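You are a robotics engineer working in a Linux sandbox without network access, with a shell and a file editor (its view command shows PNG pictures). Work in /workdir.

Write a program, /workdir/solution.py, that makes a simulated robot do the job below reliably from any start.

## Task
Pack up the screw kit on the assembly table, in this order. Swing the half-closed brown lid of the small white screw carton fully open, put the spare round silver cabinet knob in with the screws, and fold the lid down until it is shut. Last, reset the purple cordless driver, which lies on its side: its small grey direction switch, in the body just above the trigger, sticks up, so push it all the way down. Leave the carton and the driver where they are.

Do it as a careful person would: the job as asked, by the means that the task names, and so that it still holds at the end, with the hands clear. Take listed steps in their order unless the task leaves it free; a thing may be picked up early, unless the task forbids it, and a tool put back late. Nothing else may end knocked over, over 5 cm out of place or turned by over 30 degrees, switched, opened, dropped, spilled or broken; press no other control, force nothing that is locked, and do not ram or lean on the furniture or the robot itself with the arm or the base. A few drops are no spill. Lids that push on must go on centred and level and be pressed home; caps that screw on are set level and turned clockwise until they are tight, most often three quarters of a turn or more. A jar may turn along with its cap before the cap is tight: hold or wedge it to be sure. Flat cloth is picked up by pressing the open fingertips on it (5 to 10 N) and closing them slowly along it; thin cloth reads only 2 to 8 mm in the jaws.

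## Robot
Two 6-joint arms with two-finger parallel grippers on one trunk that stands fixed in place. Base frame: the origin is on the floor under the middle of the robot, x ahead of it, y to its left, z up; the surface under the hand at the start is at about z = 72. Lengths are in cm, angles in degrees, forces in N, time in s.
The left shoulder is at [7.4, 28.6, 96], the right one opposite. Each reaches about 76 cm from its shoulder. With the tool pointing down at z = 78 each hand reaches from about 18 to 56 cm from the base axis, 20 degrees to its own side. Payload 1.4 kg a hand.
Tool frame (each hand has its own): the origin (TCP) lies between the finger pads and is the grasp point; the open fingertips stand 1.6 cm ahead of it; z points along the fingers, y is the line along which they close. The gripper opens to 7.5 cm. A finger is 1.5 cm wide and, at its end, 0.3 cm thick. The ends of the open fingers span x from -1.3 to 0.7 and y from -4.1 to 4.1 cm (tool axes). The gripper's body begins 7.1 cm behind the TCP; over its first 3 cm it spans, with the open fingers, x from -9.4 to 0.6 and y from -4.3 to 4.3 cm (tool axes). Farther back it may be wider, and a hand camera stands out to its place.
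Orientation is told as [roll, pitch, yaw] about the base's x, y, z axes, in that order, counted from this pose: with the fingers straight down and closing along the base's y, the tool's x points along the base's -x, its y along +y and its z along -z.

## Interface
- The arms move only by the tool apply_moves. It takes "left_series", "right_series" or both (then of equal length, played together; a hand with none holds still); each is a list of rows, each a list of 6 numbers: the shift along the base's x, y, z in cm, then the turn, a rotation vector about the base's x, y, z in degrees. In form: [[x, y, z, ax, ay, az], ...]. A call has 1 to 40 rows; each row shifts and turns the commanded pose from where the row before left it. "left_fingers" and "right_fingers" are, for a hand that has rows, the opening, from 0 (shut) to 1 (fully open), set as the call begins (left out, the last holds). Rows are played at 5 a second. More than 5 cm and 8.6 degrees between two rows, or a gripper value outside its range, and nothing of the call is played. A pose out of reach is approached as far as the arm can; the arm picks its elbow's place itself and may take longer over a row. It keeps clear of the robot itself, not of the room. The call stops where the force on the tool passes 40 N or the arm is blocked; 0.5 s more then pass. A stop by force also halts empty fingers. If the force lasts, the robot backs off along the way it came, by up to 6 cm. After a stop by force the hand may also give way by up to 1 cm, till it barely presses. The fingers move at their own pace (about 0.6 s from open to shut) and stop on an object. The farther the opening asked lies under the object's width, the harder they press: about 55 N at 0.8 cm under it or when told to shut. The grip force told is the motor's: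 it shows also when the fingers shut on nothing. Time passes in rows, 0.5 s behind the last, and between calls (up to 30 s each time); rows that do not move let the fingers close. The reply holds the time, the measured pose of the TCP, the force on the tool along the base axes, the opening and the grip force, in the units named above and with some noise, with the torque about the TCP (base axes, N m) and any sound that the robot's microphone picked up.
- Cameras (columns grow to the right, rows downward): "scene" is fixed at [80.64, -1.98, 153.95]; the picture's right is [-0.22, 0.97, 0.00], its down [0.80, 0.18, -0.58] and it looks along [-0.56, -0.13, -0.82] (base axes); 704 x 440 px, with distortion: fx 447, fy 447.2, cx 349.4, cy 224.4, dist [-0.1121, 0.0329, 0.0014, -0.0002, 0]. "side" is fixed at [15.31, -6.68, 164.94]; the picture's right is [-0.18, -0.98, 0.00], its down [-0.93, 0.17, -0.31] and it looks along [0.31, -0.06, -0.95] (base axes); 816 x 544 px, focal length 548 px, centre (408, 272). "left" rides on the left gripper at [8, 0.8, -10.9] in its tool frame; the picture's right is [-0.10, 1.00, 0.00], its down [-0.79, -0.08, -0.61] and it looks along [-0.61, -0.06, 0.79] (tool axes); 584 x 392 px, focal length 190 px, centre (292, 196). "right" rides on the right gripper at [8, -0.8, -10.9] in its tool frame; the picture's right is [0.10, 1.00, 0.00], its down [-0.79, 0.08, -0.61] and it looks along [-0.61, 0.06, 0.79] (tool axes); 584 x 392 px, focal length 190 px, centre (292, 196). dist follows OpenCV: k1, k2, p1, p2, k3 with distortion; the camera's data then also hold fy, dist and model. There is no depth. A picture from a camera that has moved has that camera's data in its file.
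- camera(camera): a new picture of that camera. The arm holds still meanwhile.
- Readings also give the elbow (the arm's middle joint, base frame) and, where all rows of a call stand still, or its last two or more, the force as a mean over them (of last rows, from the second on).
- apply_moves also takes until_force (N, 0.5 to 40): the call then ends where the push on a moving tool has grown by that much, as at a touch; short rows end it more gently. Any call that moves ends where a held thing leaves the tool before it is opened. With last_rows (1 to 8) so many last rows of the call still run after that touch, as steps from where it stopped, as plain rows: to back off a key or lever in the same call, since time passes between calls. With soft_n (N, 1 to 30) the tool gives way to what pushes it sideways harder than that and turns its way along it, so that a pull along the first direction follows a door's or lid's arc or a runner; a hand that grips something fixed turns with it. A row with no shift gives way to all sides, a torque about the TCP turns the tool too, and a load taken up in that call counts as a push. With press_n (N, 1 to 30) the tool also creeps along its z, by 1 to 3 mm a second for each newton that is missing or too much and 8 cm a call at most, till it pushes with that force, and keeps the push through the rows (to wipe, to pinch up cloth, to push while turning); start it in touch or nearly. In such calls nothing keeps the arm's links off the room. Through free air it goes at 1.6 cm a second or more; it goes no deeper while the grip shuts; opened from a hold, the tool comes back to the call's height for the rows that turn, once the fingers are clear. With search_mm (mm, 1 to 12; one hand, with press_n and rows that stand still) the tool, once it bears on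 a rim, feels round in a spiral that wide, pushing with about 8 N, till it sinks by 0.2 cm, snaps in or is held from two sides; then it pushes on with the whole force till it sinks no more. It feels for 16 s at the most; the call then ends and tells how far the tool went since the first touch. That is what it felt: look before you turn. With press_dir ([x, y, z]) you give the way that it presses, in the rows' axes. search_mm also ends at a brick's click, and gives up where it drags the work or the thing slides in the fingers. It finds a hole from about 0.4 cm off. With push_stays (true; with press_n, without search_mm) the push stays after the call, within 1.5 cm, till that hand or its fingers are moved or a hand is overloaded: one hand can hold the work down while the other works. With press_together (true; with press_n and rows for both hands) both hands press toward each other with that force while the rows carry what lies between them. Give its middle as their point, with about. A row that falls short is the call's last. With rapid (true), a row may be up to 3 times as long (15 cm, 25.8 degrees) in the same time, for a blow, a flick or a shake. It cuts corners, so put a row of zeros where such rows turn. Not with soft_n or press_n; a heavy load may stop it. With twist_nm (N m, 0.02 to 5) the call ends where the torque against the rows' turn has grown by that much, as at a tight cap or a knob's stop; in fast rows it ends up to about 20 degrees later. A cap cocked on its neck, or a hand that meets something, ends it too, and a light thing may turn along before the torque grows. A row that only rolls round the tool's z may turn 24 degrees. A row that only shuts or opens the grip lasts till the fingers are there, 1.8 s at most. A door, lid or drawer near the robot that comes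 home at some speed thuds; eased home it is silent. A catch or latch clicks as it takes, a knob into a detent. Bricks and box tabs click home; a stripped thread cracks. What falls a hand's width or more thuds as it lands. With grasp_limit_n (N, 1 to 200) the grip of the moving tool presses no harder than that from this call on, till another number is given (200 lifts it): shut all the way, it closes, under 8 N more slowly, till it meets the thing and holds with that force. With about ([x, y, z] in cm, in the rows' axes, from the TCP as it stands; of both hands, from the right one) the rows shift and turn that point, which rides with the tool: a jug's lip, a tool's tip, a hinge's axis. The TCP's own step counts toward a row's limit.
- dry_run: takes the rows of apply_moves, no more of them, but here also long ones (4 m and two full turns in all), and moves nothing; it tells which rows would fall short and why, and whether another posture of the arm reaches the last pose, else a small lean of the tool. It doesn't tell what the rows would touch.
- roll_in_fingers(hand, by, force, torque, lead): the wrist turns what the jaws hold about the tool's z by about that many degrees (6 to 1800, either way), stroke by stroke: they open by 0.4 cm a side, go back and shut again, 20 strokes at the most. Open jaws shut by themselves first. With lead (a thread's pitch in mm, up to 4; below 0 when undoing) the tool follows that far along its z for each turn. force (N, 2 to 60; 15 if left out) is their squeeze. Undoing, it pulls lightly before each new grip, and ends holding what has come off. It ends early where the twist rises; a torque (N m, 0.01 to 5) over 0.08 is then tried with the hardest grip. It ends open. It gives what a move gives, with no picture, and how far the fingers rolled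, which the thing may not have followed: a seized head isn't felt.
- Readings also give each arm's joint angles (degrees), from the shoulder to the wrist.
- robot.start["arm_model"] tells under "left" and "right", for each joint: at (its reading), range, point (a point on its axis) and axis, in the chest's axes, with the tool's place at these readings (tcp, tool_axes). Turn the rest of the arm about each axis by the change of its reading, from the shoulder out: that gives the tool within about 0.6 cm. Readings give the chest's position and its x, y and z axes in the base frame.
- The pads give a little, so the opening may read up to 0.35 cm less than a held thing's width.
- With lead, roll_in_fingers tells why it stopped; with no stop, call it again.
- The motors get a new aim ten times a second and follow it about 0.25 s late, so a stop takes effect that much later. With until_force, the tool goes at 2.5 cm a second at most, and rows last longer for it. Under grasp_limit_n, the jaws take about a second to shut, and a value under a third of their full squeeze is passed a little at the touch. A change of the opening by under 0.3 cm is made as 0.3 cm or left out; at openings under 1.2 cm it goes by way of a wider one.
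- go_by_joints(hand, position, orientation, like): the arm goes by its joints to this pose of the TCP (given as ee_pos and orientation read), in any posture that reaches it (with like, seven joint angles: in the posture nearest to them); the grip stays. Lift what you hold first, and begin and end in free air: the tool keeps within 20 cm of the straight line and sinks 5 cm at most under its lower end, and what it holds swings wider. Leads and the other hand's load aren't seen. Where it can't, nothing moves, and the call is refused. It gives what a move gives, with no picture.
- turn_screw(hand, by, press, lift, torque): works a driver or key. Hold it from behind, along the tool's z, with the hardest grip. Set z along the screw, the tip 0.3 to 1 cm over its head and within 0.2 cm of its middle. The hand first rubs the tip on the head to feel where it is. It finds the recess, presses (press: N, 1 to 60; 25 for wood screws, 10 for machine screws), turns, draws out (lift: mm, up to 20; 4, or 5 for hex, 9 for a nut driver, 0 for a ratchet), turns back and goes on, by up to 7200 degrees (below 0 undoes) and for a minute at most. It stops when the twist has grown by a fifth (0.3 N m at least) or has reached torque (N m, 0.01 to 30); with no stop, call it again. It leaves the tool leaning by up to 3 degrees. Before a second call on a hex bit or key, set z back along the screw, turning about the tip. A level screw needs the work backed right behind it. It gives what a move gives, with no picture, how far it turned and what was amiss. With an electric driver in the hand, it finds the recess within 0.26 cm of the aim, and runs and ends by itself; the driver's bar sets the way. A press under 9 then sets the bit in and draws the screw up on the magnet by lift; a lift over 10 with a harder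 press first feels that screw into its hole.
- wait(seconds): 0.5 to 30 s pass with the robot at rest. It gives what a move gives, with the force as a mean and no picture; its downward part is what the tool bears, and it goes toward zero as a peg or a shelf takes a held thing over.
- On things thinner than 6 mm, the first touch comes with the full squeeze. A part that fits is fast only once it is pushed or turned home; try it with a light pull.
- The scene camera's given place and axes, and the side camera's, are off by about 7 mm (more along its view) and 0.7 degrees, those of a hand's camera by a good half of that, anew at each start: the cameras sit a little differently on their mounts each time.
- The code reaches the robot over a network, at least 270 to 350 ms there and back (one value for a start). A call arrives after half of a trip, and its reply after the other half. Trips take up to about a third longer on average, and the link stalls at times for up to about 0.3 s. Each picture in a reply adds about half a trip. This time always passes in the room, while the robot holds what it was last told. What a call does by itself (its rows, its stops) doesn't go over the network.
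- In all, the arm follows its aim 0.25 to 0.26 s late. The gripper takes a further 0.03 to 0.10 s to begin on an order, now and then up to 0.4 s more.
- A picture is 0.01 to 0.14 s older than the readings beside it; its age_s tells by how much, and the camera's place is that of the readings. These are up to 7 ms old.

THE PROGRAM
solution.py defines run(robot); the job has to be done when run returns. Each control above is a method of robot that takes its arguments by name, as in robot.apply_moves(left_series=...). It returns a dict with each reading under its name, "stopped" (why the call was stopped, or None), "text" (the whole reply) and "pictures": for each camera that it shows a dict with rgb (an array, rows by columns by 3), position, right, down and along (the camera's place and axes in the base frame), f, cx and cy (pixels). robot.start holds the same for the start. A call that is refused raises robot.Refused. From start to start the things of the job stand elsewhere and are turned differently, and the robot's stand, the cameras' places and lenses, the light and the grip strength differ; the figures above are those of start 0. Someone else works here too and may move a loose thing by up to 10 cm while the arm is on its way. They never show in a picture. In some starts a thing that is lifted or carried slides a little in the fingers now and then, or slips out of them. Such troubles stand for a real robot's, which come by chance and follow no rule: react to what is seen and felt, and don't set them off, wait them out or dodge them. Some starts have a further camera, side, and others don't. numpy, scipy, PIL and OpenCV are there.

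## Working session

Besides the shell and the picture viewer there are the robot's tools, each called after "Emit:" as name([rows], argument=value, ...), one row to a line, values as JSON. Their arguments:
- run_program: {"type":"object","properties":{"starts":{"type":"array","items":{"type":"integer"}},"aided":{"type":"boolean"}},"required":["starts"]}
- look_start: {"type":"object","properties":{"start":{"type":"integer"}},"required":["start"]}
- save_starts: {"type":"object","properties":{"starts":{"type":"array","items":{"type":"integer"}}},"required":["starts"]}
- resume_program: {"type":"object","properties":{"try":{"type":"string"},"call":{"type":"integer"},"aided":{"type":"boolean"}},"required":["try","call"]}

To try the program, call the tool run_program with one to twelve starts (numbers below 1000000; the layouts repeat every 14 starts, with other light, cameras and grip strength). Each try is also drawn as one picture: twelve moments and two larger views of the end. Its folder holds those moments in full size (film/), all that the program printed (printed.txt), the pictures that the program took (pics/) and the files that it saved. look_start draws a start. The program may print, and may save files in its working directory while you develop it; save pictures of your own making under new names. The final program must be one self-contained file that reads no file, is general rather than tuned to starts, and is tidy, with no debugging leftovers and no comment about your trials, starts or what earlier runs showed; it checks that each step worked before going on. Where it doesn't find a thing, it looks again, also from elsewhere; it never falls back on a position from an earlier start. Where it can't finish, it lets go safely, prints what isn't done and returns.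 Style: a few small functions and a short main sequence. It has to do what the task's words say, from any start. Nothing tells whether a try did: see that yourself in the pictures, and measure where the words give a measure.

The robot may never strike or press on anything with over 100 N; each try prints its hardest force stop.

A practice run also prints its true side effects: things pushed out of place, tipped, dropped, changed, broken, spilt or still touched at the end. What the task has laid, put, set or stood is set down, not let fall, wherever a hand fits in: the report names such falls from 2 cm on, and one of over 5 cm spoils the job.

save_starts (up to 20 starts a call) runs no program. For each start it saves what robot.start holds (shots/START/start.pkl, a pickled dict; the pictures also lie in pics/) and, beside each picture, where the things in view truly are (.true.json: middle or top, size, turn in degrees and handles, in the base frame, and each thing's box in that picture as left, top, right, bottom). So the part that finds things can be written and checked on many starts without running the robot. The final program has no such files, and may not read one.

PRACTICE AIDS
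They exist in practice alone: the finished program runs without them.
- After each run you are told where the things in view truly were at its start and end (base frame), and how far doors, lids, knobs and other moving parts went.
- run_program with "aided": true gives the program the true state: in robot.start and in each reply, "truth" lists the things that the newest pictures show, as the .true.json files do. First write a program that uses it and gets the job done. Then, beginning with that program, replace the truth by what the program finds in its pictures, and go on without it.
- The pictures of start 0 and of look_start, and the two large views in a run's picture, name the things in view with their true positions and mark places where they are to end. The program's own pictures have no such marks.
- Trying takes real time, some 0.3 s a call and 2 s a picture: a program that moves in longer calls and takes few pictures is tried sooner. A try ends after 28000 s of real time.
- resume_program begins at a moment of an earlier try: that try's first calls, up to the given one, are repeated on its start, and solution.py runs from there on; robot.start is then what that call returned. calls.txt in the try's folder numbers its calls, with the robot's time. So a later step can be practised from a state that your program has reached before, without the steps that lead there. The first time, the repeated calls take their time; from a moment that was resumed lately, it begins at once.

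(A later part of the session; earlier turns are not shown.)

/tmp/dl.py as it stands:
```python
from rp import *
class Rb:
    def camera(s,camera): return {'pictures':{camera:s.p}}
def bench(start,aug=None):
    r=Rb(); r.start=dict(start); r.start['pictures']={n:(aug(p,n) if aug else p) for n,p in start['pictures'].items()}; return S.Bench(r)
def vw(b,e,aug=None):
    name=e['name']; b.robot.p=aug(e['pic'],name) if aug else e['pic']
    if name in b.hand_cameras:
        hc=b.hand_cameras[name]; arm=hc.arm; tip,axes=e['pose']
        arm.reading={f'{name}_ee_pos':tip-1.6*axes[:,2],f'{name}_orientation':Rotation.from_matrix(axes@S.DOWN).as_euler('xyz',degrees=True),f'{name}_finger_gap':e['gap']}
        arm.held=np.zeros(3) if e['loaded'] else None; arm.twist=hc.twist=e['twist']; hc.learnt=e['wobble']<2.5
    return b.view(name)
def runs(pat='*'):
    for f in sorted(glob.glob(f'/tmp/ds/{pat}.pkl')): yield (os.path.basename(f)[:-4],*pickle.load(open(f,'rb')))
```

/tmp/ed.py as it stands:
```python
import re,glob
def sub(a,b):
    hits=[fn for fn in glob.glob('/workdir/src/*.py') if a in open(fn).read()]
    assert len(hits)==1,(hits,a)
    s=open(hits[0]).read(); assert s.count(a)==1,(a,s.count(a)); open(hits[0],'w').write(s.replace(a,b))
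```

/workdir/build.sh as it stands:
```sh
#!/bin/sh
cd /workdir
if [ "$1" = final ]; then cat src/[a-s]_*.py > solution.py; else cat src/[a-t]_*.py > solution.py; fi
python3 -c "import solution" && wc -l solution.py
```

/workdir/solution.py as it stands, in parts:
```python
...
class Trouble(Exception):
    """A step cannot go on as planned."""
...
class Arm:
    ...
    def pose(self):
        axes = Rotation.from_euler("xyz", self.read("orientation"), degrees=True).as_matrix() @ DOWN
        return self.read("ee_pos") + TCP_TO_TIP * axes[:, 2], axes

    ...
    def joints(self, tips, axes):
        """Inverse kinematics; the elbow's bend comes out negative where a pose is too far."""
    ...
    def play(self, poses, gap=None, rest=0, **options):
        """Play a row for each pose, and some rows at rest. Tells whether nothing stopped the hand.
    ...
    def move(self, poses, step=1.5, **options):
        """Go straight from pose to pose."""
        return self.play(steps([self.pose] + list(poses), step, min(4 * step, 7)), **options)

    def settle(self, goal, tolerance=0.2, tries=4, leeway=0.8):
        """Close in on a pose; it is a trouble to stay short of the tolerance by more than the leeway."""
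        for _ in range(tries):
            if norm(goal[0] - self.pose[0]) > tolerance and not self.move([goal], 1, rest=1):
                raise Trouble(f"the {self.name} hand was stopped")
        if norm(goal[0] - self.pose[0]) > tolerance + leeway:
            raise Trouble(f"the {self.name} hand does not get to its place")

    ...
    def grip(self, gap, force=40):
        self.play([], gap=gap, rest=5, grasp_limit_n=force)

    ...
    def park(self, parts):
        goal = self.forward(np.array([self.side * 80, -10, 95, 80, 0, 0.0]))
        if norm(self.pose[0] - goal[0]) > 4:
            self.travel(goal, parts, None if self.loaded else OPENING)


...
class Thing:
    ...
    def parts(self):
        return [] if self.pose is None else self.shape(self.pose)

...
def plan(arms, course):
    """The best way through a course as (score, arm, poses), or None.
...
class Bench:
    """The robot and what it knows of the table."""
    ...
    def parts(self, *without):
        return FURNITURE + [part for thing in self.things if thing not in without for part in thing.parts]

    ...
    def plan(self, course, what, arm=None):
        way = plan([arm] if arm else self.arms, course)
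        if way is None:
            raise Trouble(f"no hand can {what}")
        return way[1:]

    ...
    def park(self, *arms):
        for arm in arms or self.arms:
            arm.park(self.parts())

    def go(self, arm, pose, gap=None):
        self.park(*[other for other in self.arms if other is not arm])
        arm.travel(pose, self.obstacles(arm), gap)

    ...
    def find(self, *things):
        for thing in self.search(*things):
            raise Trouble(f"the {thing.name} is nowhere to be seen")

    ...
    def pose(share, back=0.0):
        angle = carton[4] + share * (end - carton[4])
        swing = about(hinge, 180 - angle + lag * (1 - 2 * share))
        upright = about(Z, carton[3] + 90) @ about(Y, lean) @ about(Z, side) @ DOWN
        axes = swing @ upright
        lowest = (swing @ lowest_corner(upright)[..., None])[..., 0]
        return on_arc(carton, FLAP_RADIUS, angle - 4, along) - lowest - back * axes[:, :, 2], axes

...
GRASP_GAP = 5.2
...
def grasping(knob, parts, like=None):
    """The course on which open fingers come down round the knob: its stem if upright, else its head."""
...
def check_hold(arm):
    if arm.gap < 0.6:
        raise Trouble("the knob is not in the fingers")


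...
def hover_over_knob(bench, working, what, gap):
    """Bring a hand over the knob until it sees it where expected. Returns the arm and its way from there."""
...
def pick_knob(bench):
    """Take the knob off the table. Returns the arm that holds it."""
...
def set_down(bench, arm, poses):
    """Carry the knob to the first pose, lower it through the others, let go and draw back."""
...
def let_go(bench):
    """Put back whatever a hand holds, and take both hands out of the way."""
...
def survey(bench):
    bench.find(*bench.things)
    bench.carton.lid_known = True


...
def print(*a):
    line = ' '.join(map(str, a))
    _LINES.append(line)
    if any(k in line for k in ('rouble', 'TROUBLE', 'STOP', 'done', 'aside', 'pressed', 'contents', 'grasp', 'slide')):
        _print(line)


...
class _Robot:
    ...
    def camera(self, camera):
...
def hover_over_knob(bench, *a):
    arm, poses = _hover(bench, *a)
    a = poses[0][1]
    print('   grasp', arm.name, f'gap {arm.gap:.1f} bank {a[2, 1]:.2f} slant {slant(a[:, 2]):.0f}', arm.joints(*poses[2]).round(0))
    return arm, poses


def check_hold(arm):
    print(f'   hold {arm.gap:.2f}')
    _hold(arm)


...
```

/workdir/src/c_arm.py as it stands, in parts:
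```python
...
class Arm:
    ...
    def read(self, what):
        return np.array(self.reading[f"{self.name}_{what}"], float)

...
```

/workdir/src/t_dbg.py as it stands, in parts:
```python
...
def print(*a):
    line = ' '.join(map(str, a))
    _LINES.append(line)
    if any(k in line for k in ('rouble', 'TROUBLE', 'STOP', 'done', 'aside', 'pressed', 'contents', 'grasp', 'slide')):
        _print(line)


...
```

```bash
cd /tmp && cat > mv.py <<'E'
from dl import *
for d in sys.argv[1:]:
    d='/workdir/runs/'+d; print('==',d); print('\n'.join(l[:130] for l in open(d+'/debug.txt').read().split('\n') if 'scene' not in l or 'knob' in l))
    for m in pickle.load(open(d+'/moves.pkl','rb')):
        if m['pose'][0][2]<82 and m['step'] in('pick_knob','set_down','move_knob_aside'): print(f"  t{m['t']:.0f} n{m['n']}",m['pose'][0],'off',None if m['goal'] is None else m['pose'][0]-m['goal'][0],f"gap {m['gap']:.2f}",m['F'].round(0),m['joints'].round(0))
E
python3 mv.py 068_start303 068_start261 068_start331
```

```text
== /workdir/runs/068_start303
  #1 scene knob [66.4 10.3 72.   0.  -0. ] c0.81 e1.00 err [-0.1  0.7 -0.   0.  -0. ]
move_knob_aside 10.6
pick_knob 10.6
  #3 left carton [ 56.    1.   73.5 274.8  40. ] c0.89 e0.96 err [ 0.1 -1.1  1.5 -0.2  0.2]
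  #3 left knob [67.9  8.8 72.  -0.   0. ] c0.78 e1.00 err [ 1.4 -0.8  0.  -0.   0. ]
  #4 left knob [66.9  8.8 73.3 -0.3 -0. ] c0.76 e1.00 err [ 0.4 -0.8  1.3 -0.3 -0. ]
  #5 left knob [67.   8.8 73.3  0.1 -0. ] c0.70 e0.94 err [ 0.5 -0.8  1.3  0.1 -0. ]
  #6 left knob [66.9  8.9 73.3 -0.  -0. ] c0.76 e0.97 err [ 0.4 -0.7  1.3 -0.  -0. ]
  #7 left knob [66.9  8.9 73.2  0.1 -0. ] c0.75 e1.00 err [ 0.4 -0.7  1.2  0.1 -0. ]
   grasp left gap 5.2 bank -0.03 slant 44 [-14.  76.  26.  39. -23. -24.]
   hold 0.00
Trouble: the knob is not in the fingers.
let_go 62.6
  #9 left carton [ 55.9   0.7  73.1 274.7  39.5] c0.82 e0.89 err [ 0.  -1.4  1.1 -0.3 -0.3]
move_knob_aside 82.7
pick_knob 92.1
  #11 left knob [67.9  7.3 73.   0.1 -0. ] c0.75 e0.94 err [ 0.5 -1.1  1.   0.1 -0. ]
  #12 left knob [67.8  7.4 73.3 -0.1 -0. ] c0.72 e0.89 err [ 0.4 -1.   1.3 -0.1 -0. ]
  #13 left knob [67.8  7.6 73.4 -0.  -0. ] c0.73 e0.92 err [ 0.4 -0.8  1.4 -0.  -0. ]
   grasp left gap 5.1 bank 0.03 slant 50 [-14.  76.  28.  32. -29. -30.]
   hold 1.60
  STOP left stopped in row 7 (left hand): the held thing left the tool; the commanded pose is now the measured one | []
   hold 0.00
Trouble: the knob is not in the fingers.
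let_go 120.6
  #15 left carton [ 56.    0.7  73.3 274.9  40.4] c0.86 e0.96 err [ 0.1 -1.4  1.3 -0.1  0.6]
move_knob_aside 140.0
pick_knob 148.9
Trouble: 'NoneType' object is not subscriptable.
done True False
  t36 n30 [66.68 10.63 78.52] off [ 0.88 -0.46  1.1 ] gap 5.20 [ 1. -0.  1.] [ 12.  65.   0.  55.  18.  66. -25.]
  t39 n1 [63.83 11.3  76.18] off [-1.1   0.2  -2.67] gap 5.20 [ 1.  0. -4.] [ 12.  64.   0.  60.  21.  66. -25.]
  t48 n32 [65.63 10.98 80.88] off [ 0.62 -0.12  2.04] gap 5.20 [-6.  1.  1.] [ 12.  60.   0.  58.  21.  66. -26.]
  t51 n1 [64.95 11.25 78.5 ] off [ 0.05  0.12 -0.32] gap 5.20 [-2.  0.  2.] [ 12.  63.   0.  58.  21.  66. -26.]
  t54 n3 [66.3   9.98 77.43] off [0.22 0.13 0.46] gap 5.20 [-14.   4.   2.] [ 13.  68.   0.  50.  23.  66. -25.]
  t55 n1 [66.11  9.93 76.98] off [0.03 0.08 0.01] gap 5.20 [-9.  2.  2.] [ 13.  69.   0.  50.  23.  66. -25.]
  t57 n3 [66.96  8.62 74.83] off [-0.27  0.07 -0.34] gap 5.20 [-13.   3.   0.] [ 14.  76.   0.  41.  25.  67. -24.]
  t58 n1 [67.46  8.5  75.4 ] off [ 0.23 -0.04  0.23] gap 5.20 [-10.   2.   0.] [ 14.  76.   0.  39.  26.  67. -24.]
  t59 n1 [67.01  8.6  74.2 ] off [-0.22  0.05 -0.97] gap 5.20 [ 7. -1. -1.] [ 14.  77.   0.  40.  26.  67. -24.]
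  t63 n0 [67.11  8.46 74.78] off None gap 0.00 [-8.  3.  1.] [ 15.  77.   0.  39.  26.  68. -24.]
  t102 n36 [65.01 11.37 79.36] off [0.08 0.21 0.59] gap 5.12 [-2.  2.  2.] [ 12.  61.   0.  60.  20.  66. -25.]
  t106 n4 [65.43  9.85 76.45] off [-0.5  -0.12 -1.73] gap 5.12 [-2.  0. -1.] [ 12.  66.   0.  59.  14.  59. -32.]
  t108 n1 [66.12  9.85 78.53] off [ 0.27 -0.19  0.05] gap 5.12 [12. -2. -2.] [ 12.  64.   0.  59.  14.  59. -32.]
  t111 n3 [67.28  8.89 78.54] off [0.27 0.17 1.61] gap 5.12 [-3.  2. -1.] [ 13.  67.   0.  56.  14.  60. -31.]
  t113 n2 [67.    8.62 77.18] off [-0.02 -0.11  0.25] gap 5.12 [-11.   2.   2.] [ 13.  69.   0.  52.  16.  60. -31.]
  t114 n3 [67.92  7.23 74.86] off [-0.25  0.04 -0.47] gap 5.12 [-13.   4.   1.] [ 14.  76.   0.  43.  18.  61. -30.]
  t116 n1 [68.23  7.16 75.55] off [ 0.06 -0.03  0.23] gap 5.12 [-9.  2.  1.] [ 14.  76.   0.  42.  19.  61. -30.]
  t118 n0 [68.34  7.11 75.55] off None gap 1.60 [1. 1. 1.] [ 14.  77.   0.  40.  20.  61. -30.]
  t121 n7 [65.89  9.91 78.57] off [ 0.02 -0.36 -0.96] gap 0.00 [ 1. -1. -1.] [ 12.  64.   0.  59.  16.  60. -31.]
== /workdir/runs/068_start261
  #1 scene knob [66.7  9.1 72.  -0.  -0. ] c0.78 e0.96 err [ 0.2 -0.5 -0.  -0.  -0. ]
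move_knob_aside 11.1
pick_knob 11.1
  #3 left carton [ 56.    1.   73.6 275.   39.5] c0.88 e0.96 err [ 0.1 -1.1  1.6  0.  -0.3]
  #3 left knob NOT SEEN []
  #4 left knob [66.8  9.2 73.3  0.3 -0. ] c0.78 e1.00 err [ 0.3 -0.4  1.3  0.3 -0. ]
   grasp left gap 5.2 bank -0.29 slant 31 [-11.  79.  23.  52. -19. 112.]
Trouble: the left hand does not get to its place.
let_go 39.9
  #6 left carton [ 55.9   0.6  73.1 274.9  39.8] c0.78 e0.88 err [ 0.  -1.5  1.1 -0.1 -0. ]
move_knob_aside 60.0
pick_knob 69.4
  #8 left knob [66.7  9.1 73.   0.  -0. ] c0.81 e0.94 err [ 0.2 -0.5  1.   0.  -0. ]
   grasp left gap 5.2 bank -0.28 slant 36 [ -9.  80.  25.  49. -25. 111.]
   hold 1.63
   hold 1.63
set_down 91.8
   hold 1.63
   hold 1.63
   hold 1.63
  #9 left knob [61.7 25.3 72.9 -0.3 -0. ] c0.75 e0.91 err [ 0.2  0.8  0.9 -0.3 -0. ]
done True True
  t33 n13 [65.63  9.77 78.47] off [ 0.26 -0.54  0.41] gap 5.22 [-10.   1.   0.] [ 10.  68.   0.  52.  34.  71. 111.]
  t36 n2 [66.44  9.63 77.33] off [0.11 0.17 0.1 ] gap 5.22 [-4.  0.  1.] [ 10.  72.   0.  46.  37.  71. 112.]
  t37 n3 [67.2   8.95 75.1 ] off [0.02 0.46 0.01] gap 5.22 [-16.   3.   3.] [ 10.  79.   0.  37.  39.  71. 112.]
  t39 n1 [67.21  8.23 75.06] off [ 0.04 -0.26 -0.03] gap 5.22 [-13.   3.   2.] [ 11.  81.   0.  34.  40.  71. 112.]
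  t40 n1 [66.98  8.42 74.03] off [-0.2  -0.07 -1.06] gap 5.22 [15. -2. -1.] [ 11.  81.   0.  36.  39.  72. 113.]
  t80 n37 [65.61 11.12 79.91] off [0.12 0.32 0.7 ] gap 5.22 [-4.  0.  1.] [  7.  66.   0.  54.  33.  66. 109.]
  t83 n4 [66.26  9.47 76.8 ] off [ 0.05 -0.06 -0.09] gap 5.22 [-6.  2.  1.] [  8.  74.   0.  47.  33.  64. 110.]
  t84 n3 [66.8   8.29 74.79] off [-0.25 -0.05 -0.06] gap 5.22 [-13.   2.   2.] [  9.  80.   0.  39.  35.  65. 111.]
  t86 n1 [67.24  8.35 75.07] off [0.2  0.01 0.21] gap 5.22 [-9.  2.  2.] [ 10.  80.   0.  38.  35.  66. 111.]
  t87 n1 [67.    8.35 74.6 ] off [-0.05  0.02 -0.25] gap 5.22 [-6.  1.  1.] [ 10.  80.   0.  38.  35.  66. 111.]
  t90 n0 [67.32  8.05 75.24] off None gap 1.63 [0. 1. 1.] [ 10.  81.   0.  36.  36.  65. 111.]
  t92 n7 [64.52 10.55 77.93] off [-0.86 -0.17 -1.99] gap 1.63 [12. -2. -3.] [  8.  68.   0.  54.  34.  65. 109.]
  t94 n6 [59.35 26.31 78.65] off [ 0.03  0.14 -0.19] gap 1.63 [ 6. -1. -2.] [ -9.  49.   0.  93.  13.  64. 107.]
  t97 n5 [61.04 25.2  77.29] off [0.15 0.38 1.27] gap 1.63 [-3. -0.  2.] [ -7.  53.   0.  90.   9.  64. 109.]
  t98 n4 [61.74 24.2  75.11] off [ 0.17 -0.04  0.3 ] gap 1.63 [-5. -0.  2.] [ -6.  57.   0.  87.   9.  64. 110.]
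  t100 n0 [61.73 24.1  75.13] off None gap 3.63 [-4.  0.  1.] [ -6.  57.   0.  87.   9.  64. 110.]
  t103 n6 [59.65 25.79 79.01] off [ 0.15 -0.25 -1.15] gap 3.63 [ 5. -1. -3.] [ -8.  49.   0.  92.  14.  64. 108.]
  t104 n2 [59.33 25.98 80.19] off [-0.16 -0.06  0.03] gap 3.63 [ 7.  2. -4.] [ -9.  47.   0.  93.  14.  62. 108.]
== /workdir/runs/068_start331
  #1 scene knob [67.1 10.7 72.  -0.  -0. ] c0.78 e1.00 err [ 0.6  1.1 -0.  -0.  -0. ]
move_knob_aside 11.2
pick_knob 11.2
  #3 left carton [ 55.9   1.1  73.2 275.2  39.5] c0.90 e0.85 err [-0.  -1.   1.2  0.2 -0.3]
  #3 left knob [66.9  8.8 72.   0.   0. ] c0.73 e0.90 err [ 0.4 -0.8  0.   0.   0. ]
  #4 left knob [67.   8.7 73.3 -0.1  0. ] c0.70 e0.97 err [ 0.5 -0.9  1.3 -0.1  0. ]
   grasp left gap 5.2 bank 0.03 slant 44 [-15.  76.  27.  39. -23. -29.]
Trouble: the left hand does not get to its place.
let_go 41.8
  #6 left carton [ 55.9   0.8  72.8 274.6  39.7] c0.85 e0.81 err [-0.  -1.3  0.8 -0.4 -0.1]
move_knob_aside 61.7
pick_knob 70.8
  #8 left knob [66.9  8.4 73.   0.2 -0. ] c0.71 e0.89 err [ 0.4 -1.2  1.   0.2 -0. ]
   grasp left gap 5.2 bank 0.04 slant 46 [-14.  78.  24.  41. -28. -35.]
   hold 1.65
   hold 1.63
set_down 91.7
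   hold 1.63
   hold 1.63
   hold 1.63
  STOP left None | ["left hand out of reach, approached as far as the arm can: row 1 (row 1: the arm can't take that pose from thi
  #9 left knob [62.8 24.5 73.   0.3 -0. ] c0.72 e0.95 err [ 0.6  0.1  1.   0.3 -0. ]
done True True
  t34 n26 [65.11 10.71 77.26] off [ 0.21 -0.4  -0.28] gap 5.19 [ 1. -0. -0.] [ 13.  66.   0.  56.  22.  66. -25.]
  t36 n2 [66.7  10.05 78.01] off [0.5  0.38 0.99] gap 5.19 [ 2.  1. -1.] [ 13.  67.   0.  52.  22.  66. -29.]
  t38 n2 [66.05  9.52 77.15] off [-0.15 -0.15  0.13] gap 5.19 [-7.  2.  2.] [ 14.  68.   0.  52.  22.  66. -30.]
  t39 n3 [67.08  8.61 74.65] off [-0.27  0.25 -0.57] gap 5.19 [-14.   5.   2.] [ 15.  76.   0.  41.  25.  67. -29.]
  t41 n1 [67.62  8.19 75.62] off [ 0.28 -0.17  0.4 ] gap 5.19 [-11.   3.   1.] [ 15.  76.   0.  39.  26.  68. -28.]
  t42 n1 [66.93  8.43 74.02] off [-0.41  0.06 -1.2 ] gap 5.19 [ 8. -1.  0.] [ 15.  77.   0.  40.  26.  68. -28.]
  t81 n36 [65.13 11.6  79.11] off [-0.14  0.34  0.41] gap 5.19 [-7.  1.  0.] [ 11.  63.   0.  58.  22.  60. -37.]
  t84 n4 [66.44  9.38 76.7 ] off [ 0.24 -0.08  0.02] gap 5.19 [-10.   4.   0.] [ 13.  71.   0.  48.  23.  60. -36.]
  t85 n3 [67.25  7.78 75.17] off [ 0.03 -0.19  0.23] gap 5.19 [-16.   2.   3.] [ 14.  78.   0.  37.  27.  61. -35.]
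  t86 n1 [67.29  7.94 74.98] off [ 0.07 -0.04  0.04] gap 5.19 [-2.  1.  1.] [ 14.  78.   0.  36.  28.  62. -35.]
  t89 n0 [67.49  7.89 75.14] off None gap 1.65 [-11.   3.   2.] [ 14.  78.   0.  36.  28.  62. -35.]
  t92 n7 [64.48 10.92 77.78] off [-0.7  -0.02 -1.64] gap 1.63 [ 5. -2. -0.] [ 12.  64.   0.  56.  24.  61. -37.]
  t94 n6 [58.66 26.47 77.93] off [-0.22  0.05 -0.26] gap 1.63 [ 5. -0. -1.] [ -4.  45.   0.  96.   4.  59. -38.]
  t96 n5 [60.82 25.06 76.9 ] off [0.05 0.31 1.13] gap 1.63 [-6.  1.  2.] [ -2.  49.   0.  91.   2.  60. -37.]
  t98 n4 [62.47 23.99 76.22] off [ 0.89 -0.04  1.48] gap 1.63 [-6.  0.  5.] [ -1.  52.   0.  87.  -0.  61. -35.]
  t100 n2 [62.64 23.91 76.07] off [ 1.05 -0.13  1.33] gap 1.63 [-5.  1.  8.] [ -1.  53.   0.  87.   0.  61. -35.]
  t101 n0 [62.78 23.98 76.44] off None gap 3.63 [-2. -0.  0.] [ -1.  53.   0.  87.   0.  60. -35.]
  t103 n6 [58.49 26.05 76.98] off [-1.57 -0.32 -3.92] gap 3.63 [ 5. -0. -3.] [ -4.  45.   0. 100.  -3.  59. -37.]
  t105 n5 [59.52 26.26 80.45] off [-0.54 -0.11 -0.45] gap 3.63 [-0. -0. -2.] [ -4.  42.   0.  95.   4.  59. -37.]
```

```bash
cd /workdir && ./build.sh && cat >> solution.py <<'E'


def _run(robot):
    b = Bench(robot)
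    survey(b)
    arm, poses = hover_over_knob(b, grasping, "take the knob", GRASP_GAP)
    tip, axes = poses[2]
    tip = tip + 5 * Z - 1.5 * X
    arm.move([(tip - 3 * axes[:, 2], axes)], 1, rest=5)
    arm.move([(tip, axes)], 1, rest=5)
    d = np.array([0.5, -0.2, 0.85])
    for rest, n, v in [(1, 1, 0.3 * d), (1, 1, -0.3 * d), (1, 1, -0.3 * d), (1, 1, 0.3 * d), (1, 1, 0.3 * d), (6, 1, -0.3 * d), (6, 1, 0.3 * d), (1, 6, -0.3 * d), (1, 6, 0.3 * d),
                       (1, 1, -0.3 * Z), (1, 1, 0.3 * Z), (1, 1, -0.3 * X), (1, 1, 0.3 * X), (1, 1, -1.0 * Z), (1, 1, 1.0 * Z)]:
        p0, axes0 = arm.pose
        arm.play([(p0 + v * (k + 1) / n, axes0) for k in range(n)], rest=rest)
        out = [arm.pose[0] - p0]
        for _ in range(3):
            arm.play([], rest=1)
            out.append(arm.pose[0] - p0)
        print('done', rest, n, v, '->', ' '.join(str(o[[0, 2]].round(2)) for o in out), arm.read('ft_force')[0])
E
python3 -c "import solution"
```

```text
1759 solution.py
```

Emit:
run_program(starts=[303], aided=true)

```text
start 303: the program ran to its end; ended at 114 s after 73 calls; force stops 0; side effects: none; picture: runs/069_start303/film.png
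truly, at the start (base frame, cm): carton lid middle [55.8, 2.9, 83.1], turned to 39.8 degrees (shut 0.0, open 170.0); cabinet knob middle [66.5, 9.6, 73.3], turned 90.0 degrees; open screw carton middle [55.9, 2.1, 75.7], turned 95.0 degrees; cordless driver direction switch middle [62.2, -16.0, 75.5], slid to 0.8 (shut 0.0, open 0.8); carcass screw middle [51.7, 0.4, 72.8], turned 101.0 degrees; carcass screw middle [53.9, 1.1, 72.8], turned 96.0 degrees; carcass screw middle [55.6, 3.4, 72.8], turned 93.0 degrees; carcass screw middle [58.1, 1.3, 72.8], turned 100.0 degrees; carcass screw middle [60.2, 3.4, 72.8], turned 102.0 degrees
truly, at the end (base frame, cm): carton lid middle [55.8, 2.9, 83.1], turned to 39.8 degrees (shut 0.0, open 170.0); cabinet knob middle [66.5, 9.6, 73.3], turned 90.0 degrees; open screw carton middle [55.9, 2.1, 75.7], turned 95.0 degrees; cordless driver direction switch middle [62.2, -16.0, 75.5], slid to 0.8 (shut 0.0, open 0.8); driver bit middle [72.5, 12.5, 72.3], turned 138.0 degrees; carcass screw middle [58.1, 1.3, 72.8], turned 100.0 degrees; carcass screw middle [55.6, 3.4, 72.8], turned 93.0 degrees; carcass screw middle [53.9, 1.1, 72.8], turned 96.0 degrees; tape measure middle [75.9, 21.1, 73.7], turned 130.0 degrees; carcass screw middle [51.7, 0.4, 72.8], turned 101.0 degrees; cordless driver middle [63.4, -19.2, 75.2], turned -18.0 degrees; cordless driver chuck middle [74.5, -16.5, 74.9], turned to -0.0 degrees (shut 0.0, open 360.0); cordless driver trigger middle [64.4, -18.4, 75.1], slid to -0.0 (shut 0.0, open 0.8); battery pack middle [59.0, -29.8, 75.7], turned -18.0 degrees; battery release button middle [64.5, -31.8, 75.7], turned to -0.0 degrees (shut 0.0, open 10.0)
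truly, parts that move: carton lid turns from 0 (shut) to 170 (open) degrees: 39.8 at the start, 39.8 to 39.8 on the way, 39.8 at the end; cordless driver direction switch slides from 0 (shut) to 8 (open) mm: 8 at the start, 8 to 8 on the way, 8 at the end; cordless driver trigger slides from 0 (shut) to 8 (open) mm: -0 at the start, -0 to -0 on the way, -0 at the end; cordless driver chuck turns from 0 (shut) to 360 (open) degrees: -0 at the start, -0 to -0 on the way, -0 at the end; battery release button turns from 0 (shut) to 10 (open) degrees: -0 at the start, -0 to -0 on the way, -0 at the end
   grasp left gap 5.2 bank -0.03 slant 44 [-14.  76.  26.  40. -23. -24.]
done 1 1 [ 0.15 -0.06  0.26] -> [0.24 0.41] [0.24 0.42] [0.25 0.42] [0.25 0.42] -8.0
done 1 1 [-0.15  0.06 -0.26] -> [-0.33 -0.89] [-0.34 -0.89] [-0.35 -0.9 ] [-0.36 -0.9 ] 3.7
done 1 1 [-0.15  0.06 -0.26] -> [-0.45 -1.07] [-0.45 -1.06] [-0.45 -1.06] [-0.45 -1.06] 5.8
done 1 1 [ 0.15 -0.06  0.26] -> [0.32 0.67] [0.32 0.68] [0.33 0.69] [0.33 0.69] -5.2
done 1 1 [ 0.15 -0.06  0.26] -> [0.44 1.1 ] [0.44 1.11] [0.44 1.11] [0.44 1.11] -8.1
done 6 1 [-0.15  0.06 -0.26] -> [-0.12 -0.36] [-0.16 -0.43] [-0.17 -0.44] [-0.17 -0.45] 4.1
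done 6 1 [ 0.15 -0.06  0.26] -> [0.14 0.4 ] [0.14 0.4 ] [0.14 0.39] [0.14 0.39] -6.2
done 1 6 [-0.15  0.06 -0.26] -> [-0.31 -0.86] [-0.31 -0.87] [-0.32 -0.87] [-0.32 -0.88] 3.9
done 1 6 [ 0.15 -0.06  0.26] -> [0.37 0.81] [0.37 0.82] [0.37 0.82] [0.37 0.82] -8.6
done 1 1 [-0.  -0.  -0.3] -> [ 0.03 -0.16] [ 0.03 -0.17] [ 0.02 -0.18] [ 0.02 -0.19] -0.8
done 1 1 [0.  0.  0.3] -> [-0.05  0.01] [-0.05 -0.  ] [-0.05 -0.  ] [-0.05 -0.  ] -1.9
done 1 1 [-0.3 -0.  -0. ] -> [-0.59 -1.07] [-0.59 -1.1 ] [-0.59 -1.09] [-0.59 -1.09] 6.9
done 1 1 [0.3 0.  0. ] -> [0.62 1.23] [0.62 1.23] [0.62 1.23] [0.62 1.23] -6.4
done 1 1 [-0. -0. -1.] -> [ 0.08 -0.58] [ 0.09 -0.62] [ 0.08 -0.63] [ 0.04 -0.65] -0.2
done 1 1 [0. 0. 1.] -> [-0.15  0.21] [-0.15  0.22] [-0.14  0.22] [-0.14  0.23] -6.8
```

```bash
cd /workdir && ./build.sh && cat >> solution.py <<'E'


def _run(robot):
    b = Bench(robot)
    survey(b)
    rng = np.random.default_rng(int(b.carton.pose[0] * 100))
    rows = []
    for xy in [(67, 12), (70, 22), (62, 20), (50, 24), (40, 22), (72, -2), (66, 2), (45, -28), (38, -20)]:
        knob = np.r_[xy + rng.normal(size=2), 78, 0, 0]
        way = plan(b.arms, grasping(knob, b.parts(b.knob)))
        if not way:
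            continue
        _, arm, poses = way
        tip, axes = poses[2]
        out = []
        for method in range(4):
            b.go(arm, poses[0], GRASP_GAP) if method == 0 else arm.move([poses[0]], 1.5, rest=1)
            try:
                if method == 0:
                    arm.settle(poses[1], 0.3, 3)
                    arm.settle(poses[2], 0.25, 3)
                else:
                    for back in {1: (3.4, 2.1, 1.1, 0.45, 0), 2: (3, 1.8, 0.8, 0), 3: (3.6, 2.6, 1.8, 1.2, 0.7, 0.3, 0)}[method]:
                        arm.move([(tip - back * axes[:, 2], axes)], 0.5, rest=1)
            except Trouble:
                pass
            out.append(arm.pose[0] - tip)
        arm.move([poses[0]], 1.5)
        print('done', xy, arm.joints(tip, axes)[2].round(0), *[o.round(1) for o in out])
E
python3 -c "import solution"
```

```text
1759 solution.py
```

Emit:
run_program(starts=[303,320,311])

```text
start 303: the program ran to its end; ended at 382 s after 211 calls; force stops 0; side effects: none; picture: runs/070_start303/film.png
truly, at the start (base frame, cm): carton lid middle [55.8, 2.9, 83.1], turned to 39.8 degrees (shut 0.0, open 170.0); cabinet knob middle [66.5, 9.6, 73.3], turned 90.0 degrees; open screw carton middle [55.9, 2.1, 75.7], turned 95.0 degrees; cordless driver direction switch middle [62.2, -16.0, 75.5], slid to 0.8 (shut 0.0, open 0.8); carcass screw middle [51.7, 0.4, 72.8], turned 101.0 degrees; carcass screw middle [53.9, 1.1, 72.8], turned 96.0 degrees; carcass screw middle [55.6, 3.4, 72.8], turned 93.0 degrees; carcass screw middle [58.1, 1.3, 72.8], turned 100.0 degrees; carcass screw middle [60.2, 3.4, 72.8], turned 102.0 degrees
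truly, at the end (base frame, cm): carton lid middle [53.8, 2.5, 83.6], turned to 47.4 degrees (shut 0.0, open 170.0); cabinet knob middle [66.5, 9.6, 73.3], turned 90.0 degrees; open screw carton middle [53.7, 1.2, 75.7], turned 83.0 degrees; cordless driver direction switch middle [62.2, -16.0, 75.5], slid to 0.8 (shut 0.0, open 0.8); battery pack middle [59.0, -29.8, 75.7], turned -18.0 degrees; carcass screw middle [49.2, 0.4, 72.8], turned 89.0 degrees; carcass screw middle [51.5, 0.6, 72.8], turned 85.0 degrees; cordless driver middle [63.4, -19.2, 75.2], turned -18.0 degrees; cordless driver trigger middle [64.4, -18.4, 75.1], slid to -0.0 (shut 0.0, open 0.8); carcass screw middle [55.6, -0.1, 72.8], turned 88.0 degrees; carcass screw middle [53.6, 2.5, 72.8], turned 81.0 degrees; battery release button middle [64.5, -31.8, 75.7], turned to -0.0 degrees (shut 0.0, open 10.0); cordless driver chuck middle [74.5, -16.5, 74.9], turned to -0.0 degrees (shut 0.0, open 360.0)
truly, parts that move: carton lid turns from 0 (shut) to 170 (open) degrees: 39.8 at the start, 39.8 to 48.3 on the way, 47.4 at the end; cordless driver direction switch slides from 0 (shut) to 8 (open) mm: 8 at the start, 8 to 8 on the way, 8 at the end; cordless driver trigger slides from 0 (shut) to 8 (open) mm: -0 at the start, -0 to -0 on the way, -0 at the end; cordless driver chuck turns from 0 (shut) to 360 (open) degrees: -0 at the start, -0 to -0 on the way, -0 at the end; battery release button turns from 0 (shut) to 10 (open) degrees: -0 at the start, -0 to -0 on the way, -0 at the end
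done (67, 12) 27.0 [-0.2  0.1 -0.9] [ 0.1 -0.  -0.1] [ 0.1 -0.  -0.1] [-0.1  0.   0.1]
done (70, 22) 28.0 [-0.5  0.  -1.6] [-0.1 -0.   0. ] [-0.1  0.1  0.1] [-0.  -0.1 -0.1]
done (62, 20) 37.0 [ 0.1 -0.   0.1] [ 0.1  0.  -0.1] [ 0.  -0.   0.2] [0.1 0.  0. ]
done (50, 24) 42.0 [ 0.1 -0.1  0.3] [0.  0.1 0.4] [ 0.2 -0.2  0.3] [-0.3  0.  -0.3]
done (40, 22) 83.0 [-0.1 -0.  -0.1] [-0.   0.   0.1] [ 0.1 -0.   0.2] [0.1 0.  0.1]
done (72, -2) 21.0 [0.1 0.1 0.2] [-0.1 -0.  -0. ] [ 0.  -0.1 -0.1] [-0.1  0.  -0. ]
done (45, -28) 71.0 [ 0.1 -0.1  0.1] [ 0.3 -0.   0.1] [ 0.  -0.1  0.1] [-0.1 -0.  -0.3]
done (38, -20) 95.0 [-0.1  0.  -0.1] [ 0.1 -0.   0.1] [-0.1  0.   0.1] [-0.  -0.1  0.1]

start 320: the program ran to its end; ended at 433 s after 235 calls; force stops 0; side effects: none; picture: runs/070_start320/film.png
truly, at the start (base frame, cm): carton lid middle [38.0, 5.3, 83.1], turned to 39.8 degrees (shut 0.0, open 170.0); cabinet knob middle [59.6, 10.5, 73.3], turned 102.0 degrees; open screw carton middle [37.5, 5.9, 75.7], turned -47.0 degrees; cordless driver direction switch middle [62.2, -16.0, 75.5], slid to 0.8 (shut 0.0, open 0.8); carcass screw middle [35.3, 5.2, 72.8], turned -41.0 degrees; carcass screw middle [38.4, 7.9, 72.8], turned -45.0 degrees; carcass screw middle [39.7, 9.8, 72.8], turned -41.0 degrees; carcass screw middle [38.5, 5.1, 72.8], turned -49.0 degrees; carcass screw middle [34.9, 2.3, 72.8], turned -40.0 degrees; battery pack middle [59.0, -29.7, 75.7], turned -18.0 degrees; cordless driver middle [63.5, -19.2, 75.2], turned -18.0 degrees; cordless driver trigger middle [64.4, -18.3, 75.1], slid to -0.0 (shut 0.0, open 0.8)
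truly, at the end (base frame, cm): carton lid middle [38.0, 5.3, 83.1], turned to 39.8 degrees (shut 0.0, open 170.0); cabinet knob middle [59.6, 10.5, 73.3], turned 102.0 degrees; open screw carton middle [37.5, 5.9, 75.7], turned -47.0 degrees; cordless driver direction switch middle [62.2, -16.0, 75.5], slid to 0.8 (shut 0.0, open 0.8); battery pack middle [59.0, -29.7, 75.7], turned -18.0 degrees; carcass screw middle [34.9, 2.3, 72.8], turned -40.0 degrees; carcass screw middle [38.5, 5.1, 72.8], turned -49.0 degrees; cordless driver middle [63.5, -19.2, 75.2], turned -18.0 degrees; carcass screw middle [35.3, 5.2, 72.8], turned -41.0 degrees; cordless driver trigger middle [64.4, -18.3, 75.1], slid to -0.0 (shut 0.0, open 0.8); carcass screw middle [38.4, 7.9, 72.8], turned -45.0 degrees; battery release button middle [64.5, -31.7, 75.7], turned to -0.0 degrees (shut 0.0, open 10.0); carcass screw middle [39.7, 9.8, 72.8], turned -41.0 degrees; cordless driver chuck middle [74.5, -16.5, 74.9], turned to -0.0 degrees (shut 0.0, open 360.0)
truly, parts that move: carton lid turns from 0 (shut) to 170 (open) degrees: 39.8 at the start, 39.8 to 39.8 on the way, 39.8 at the end; cordless driver direction switch slides from 0 (shut) to 8 (open) mm: 8 at the start, 8 to 8 on the way, 8 at the end; cordless driver trigger slides from 0 (shut) to 8 (open) mm: -0 at the start, -0 to -0 on the way, -0 at the end; cordless driver chuck turns from 0 (shut) to 360 (open) degrees: -0 at the start, -0 to -0 on the way, -0 at the end; battery release button turns from 0 (shut) to 10 (open) degrees: -0 at the start, -0 to -0 on the way, -0 at the end
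done (67, 12) 28.0 [ 0.1 -0.   0. ] [-0.2  0.  -0.3] [-0.1  0.1 -0.4] [-0.  -0.   0.3]
done (70, 22) 24.0 [-0.2  0.  -0.8] [-0.  -0.   0.1] [0.  0.1 0. ] [ 0.  0. -0.]
done (62, 20) 27.0 [-0.  -0.   0.2] [-0.1  0.   0.1] [-0.1 -0.1 -0.2] [ 0.   0.  -0.2]
done (50, 24) 43.0 [-0.1 -0.  -0.1] [ 0.  -0.   0.2] [ 0.2 -0.   0.5] [ 0.3  0.  -0.1]
done (40, 22) 93.0 [-0.1 -0.  -0.1] [-0.1  0.   0. ] [ 0.   0.  -0.1] [0.1 0.1 0.1]
done (72, -2) 26.0 [0. 0. 0.] [-0.  -0.1 -0.1] [-0.  -0.1 -0. ] [-0. -0.  0.]
done (66, 2) 29.0 [0.1 0.1 0. ] [-0.1  0.  -0.2] [ 0.1 -0.   0.1] [ 0.1 -0.1  0. ]
done (45, -28) 73.0 [ 0.1 -0.   0.1] [-0.  0.  0.] [0.1 0.1 0.1] [-0.1 -0.1 -0.1]
done (38, -20) 97.0 [0. 0. 0.] [ 0.  0. -0.] [ 0.1 -0.   0.1] [-0.3 -0.1 -0.2]

start 311: the program ran to its end; ended at 388 s after 201 calls; force stops 0; side effects: none; picture: runs/070_start311/film.png
truly, at the start (base frame, cm): carton lid middle [43.0, -12.1, 83.1], turned to 39.8 degrees (shut 0.0, open 170.0); cabinet knob middle [60.2, 17.1, 73.3], turned -13.0 degrees; open screw carton middle [42.9, -12.9, 75.7], turned 83.0 degrees; cordless driver direction switch middle [62.2, -16.0, 75.5], slid to 0.8 (shut 0.0, open 0.8); carcass screw middle [38.5, -13.7, 72.8], turned 89.0 degrees; carcass screw middle [40.7, -13.5, 72.8], turned 85.0 degrees; carcass screw middle [44.9, -14.1, 72.8], turned 88.0 degrees; carcass screw middle [42.9, -11.6, 72.8], turned 81.0 degrees; carcass screw middle [47.4, -12.6, 72.8], turned 90.0 degrees; battery pack middle [59.0, -29.8, 75.7], turned -18.0 degrees; cordless driver middle [63.4, -19.2, 75.2], turned -18.0 degrees; cordless driver trigger middle [64.4, -18.4, 75.1], slid to -0.0 (shut 0.0, open 0.8)
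truly, at the end (base frame, cm): carton lid middle [43.0, -12.1, 83.1], turned to 39.8 degrees (shut 0.0, open 170.0); cabinet knob middle [60.2, 17.1, 73.3], turned -13.0 degrees; open screw carton middle [42.9, -12.9, 75.7], turned 83.0 degrees; cordless driver direction switch middle [62.2, -16.0, 75.5], slid to 0.8 (shut 0.0, open 0.8); carcass screw middle [40.7, -13.5, 72.8], turned 85.0 degrees; carcass screw middle [44.9, -14.1, 72.8], turned 88.0 degrees; carcass screw middle [42.9, -11.6, 72.8], turned 81.0 degrees; carcass screw middle [47.4, -12.6, 72.8], turned 90.0 degrees; battery pack middle [59.0, -29.8, 75.7], turned -18.0 degrees; cordless driver middle [63.4, -19.2, 75.2], turned -18.0 degrees; cordless driver trigger middle [64.4, -18.4, 75.1], slid to -0.0 (shut 0.0, open 0.8); cordless driver chuck middle [74.5, -16.5, 74.9], turned to -0.0 degrees (shut 0.0, open 360.0)
truly, parts that move: carton lid turns from 0 (shut) to 170 (open) degrees: 39.8 at the start, 39.8 to 39.8 on the way, 39.8 at the end; cordless driver direction switch slides from 0 (shut) to 8 (open) mm: 8 at the start, 8 to 8 on the way, 8 at the end; cordless driver trigger slides from 0 (shut) to 8 (open) mm: -0 at the start, -0 to -0 on the way, -0 at the end; cordless driver chuck turns from 0 (shut) to 360 (open) degrees: -0 at the start, -0 to -0 on the way, -0 at the end
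done (67, 12) 28.0 [-0.1 -0.   0. ] [ 0.1 -0.  -0.1] [ 0.  -0.1  0. ] [ 0.2 -0.1 -0. ]
done (70, 22) 30.0 [0.1 0.  0.2] [0.  0.1 0.1] [ 0. -0.  0.] [0.  0.  0.1]
done (62, 20) 30.0 [-0.1  0.2  0. ] [ 0.1 -0.   0.1] [-0.  -0.  -0.2] [-0.1 -0.  -0.7]
done (50, 24) 64.0 [-0.1  0.1 -0.1] [ 0.1 -0.1 -0. ] [-0.  0. -0.] [ 0.1 -0.   0. ]
done (40, 22) 99.0 [ 0.1 -0.   0. ] [ 0.2 -0.1  0.1] [0.  0.  0.1] [-0.  0. -0.]
done (66, 2) 22.0 [-0.1 -0.   0.1] [-0.  -0.  -0.1] [ 0.1 -0.1 -0. ] [ 0.1 -0.   0. ]
done (45, -28) 78.0 [0.1 0.1 0.1] [-0.  0.  0.] [-0.2 -0.  -0.1] [-0. -0.  0.]
done (38, -20) 99.0 [-0.2 -0.  -0.2] [ 0. -0. -0.] [0.2 0.  0.1] [ 0. -0.  0.]
```

View /workdir/runs/070_start303/film.png

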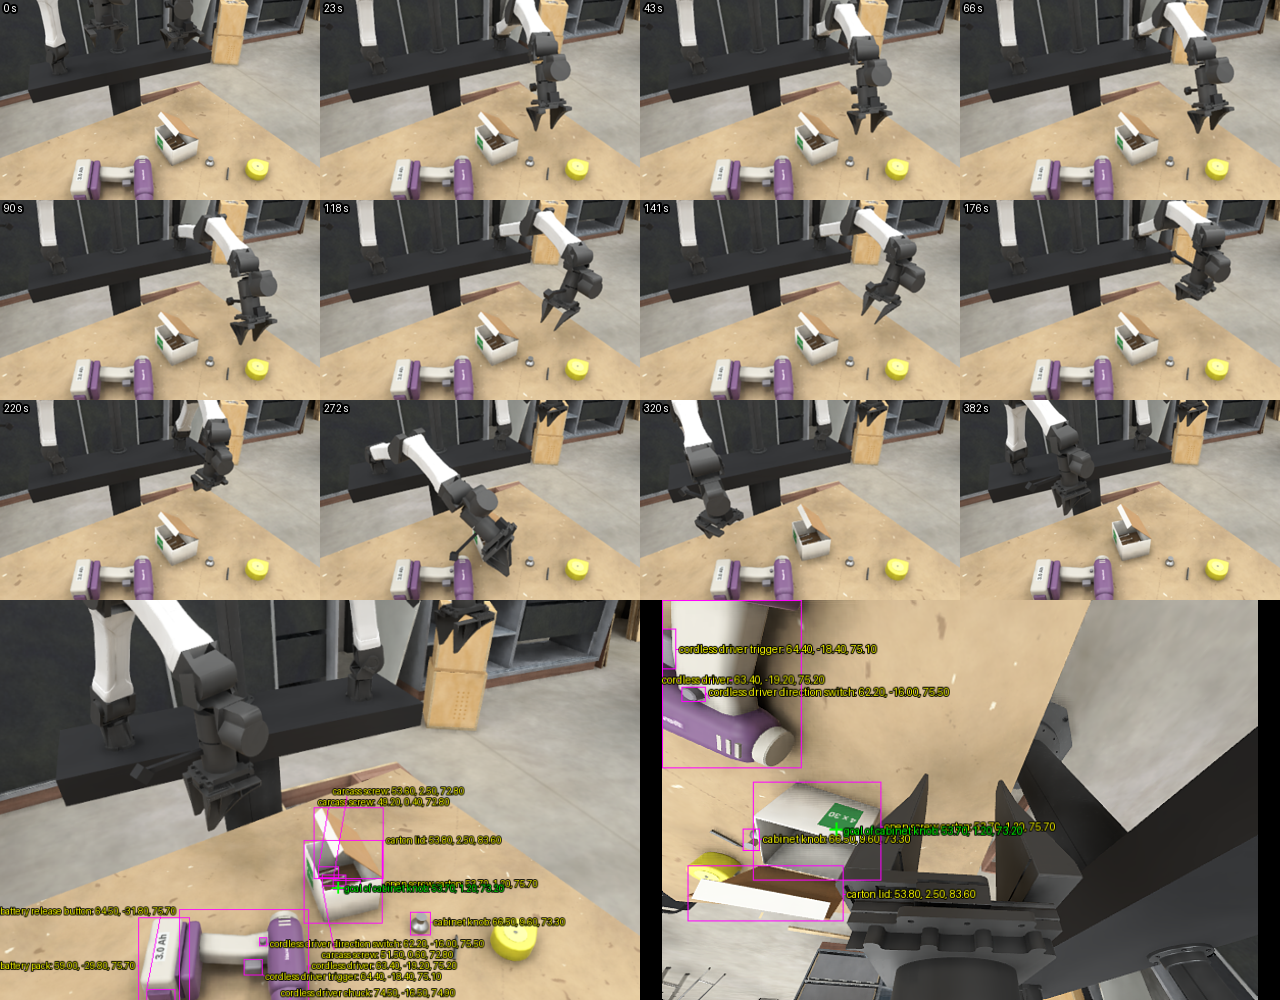

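```bash
cd /tmp && python3 - <<'E'
from ed import sub
sub('''    def withdraw(self, *shifts):''','''    def approach(self, goal, way):
        """Close in on a pose one way, in shrinking steps: to and fro, the joints' friction throws the hand off."""
        for short in (3.4, 2.1, 1.1, 0.45, 0):
            if not self.move([(goal[0] - short * way, goal[1])], 0.5, rest=1):
                raise Trouble(f"the {self.name} hand was stopped")
        self.settle(goal, 0.55, 2)

    def withdraw(self, *shifts):''')
sub('''    arm.settle(poses[1], 0.3, 3)
    arm.settle(poses[2], 0.25, 3)
    arm.move(poses[-1:]''','''    arm.approach(poses[2], -Z)
    arm.move(poses[-1:]''')
sub('''    arm.settle(poses[1], 0.3, 3)
    arm.settle(poses[2], 0.25, 3)
    arm.grip(0)''','''    arm.approach(poses[2], poses[2][1][:, 2])
    arm.grip(0)''')
E
cat > /tmp/rep.txt <<'E'


def _run(robot):
    b = Bench(robot)
    survey(b)
    out = []
    for k in range(5):
        try:
            if b.knob.pose is None:
                b.find(b.knob)
            arm = pick_knob(b)
            g = arm.gap
            tip, axes = arm.pose
            arm.move([(tip + 2 * Z + 2 * Y, axes), (tip + 2 * Z, axes), (tip, axes)], 0.5)
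            check_hold(arm)
            r = b.robot.camera(camera=arm.name)
            t = [t for t in r['truth'] if t['name'] == 'cabinet knob']
            out.append(f"{b.knob.pose[4]:.0f}:{g:.2f}>{arm.gap:.2f} t{t[0]['tilt'] if t else None}")
            tip, axes = arm.taken_at
            set_down(b, arm, [(tip - back * axes[:, 2] + 0.1 * Z, axes) for back in (5, 1.5, 0)])
            b.park()
        except Trouble as e:
            out.append(str(e))
            let_go(b)
    print('done', out)
E
cd /workdir && ./build.sh && cat /tmp/rep.txt >> solution.py && sed -i "s/'contents', 'grasp', 'slide'/'contents', 'slide'/" solution.py && python3 -c "import solution"
```

```text
1764 solution.py
```

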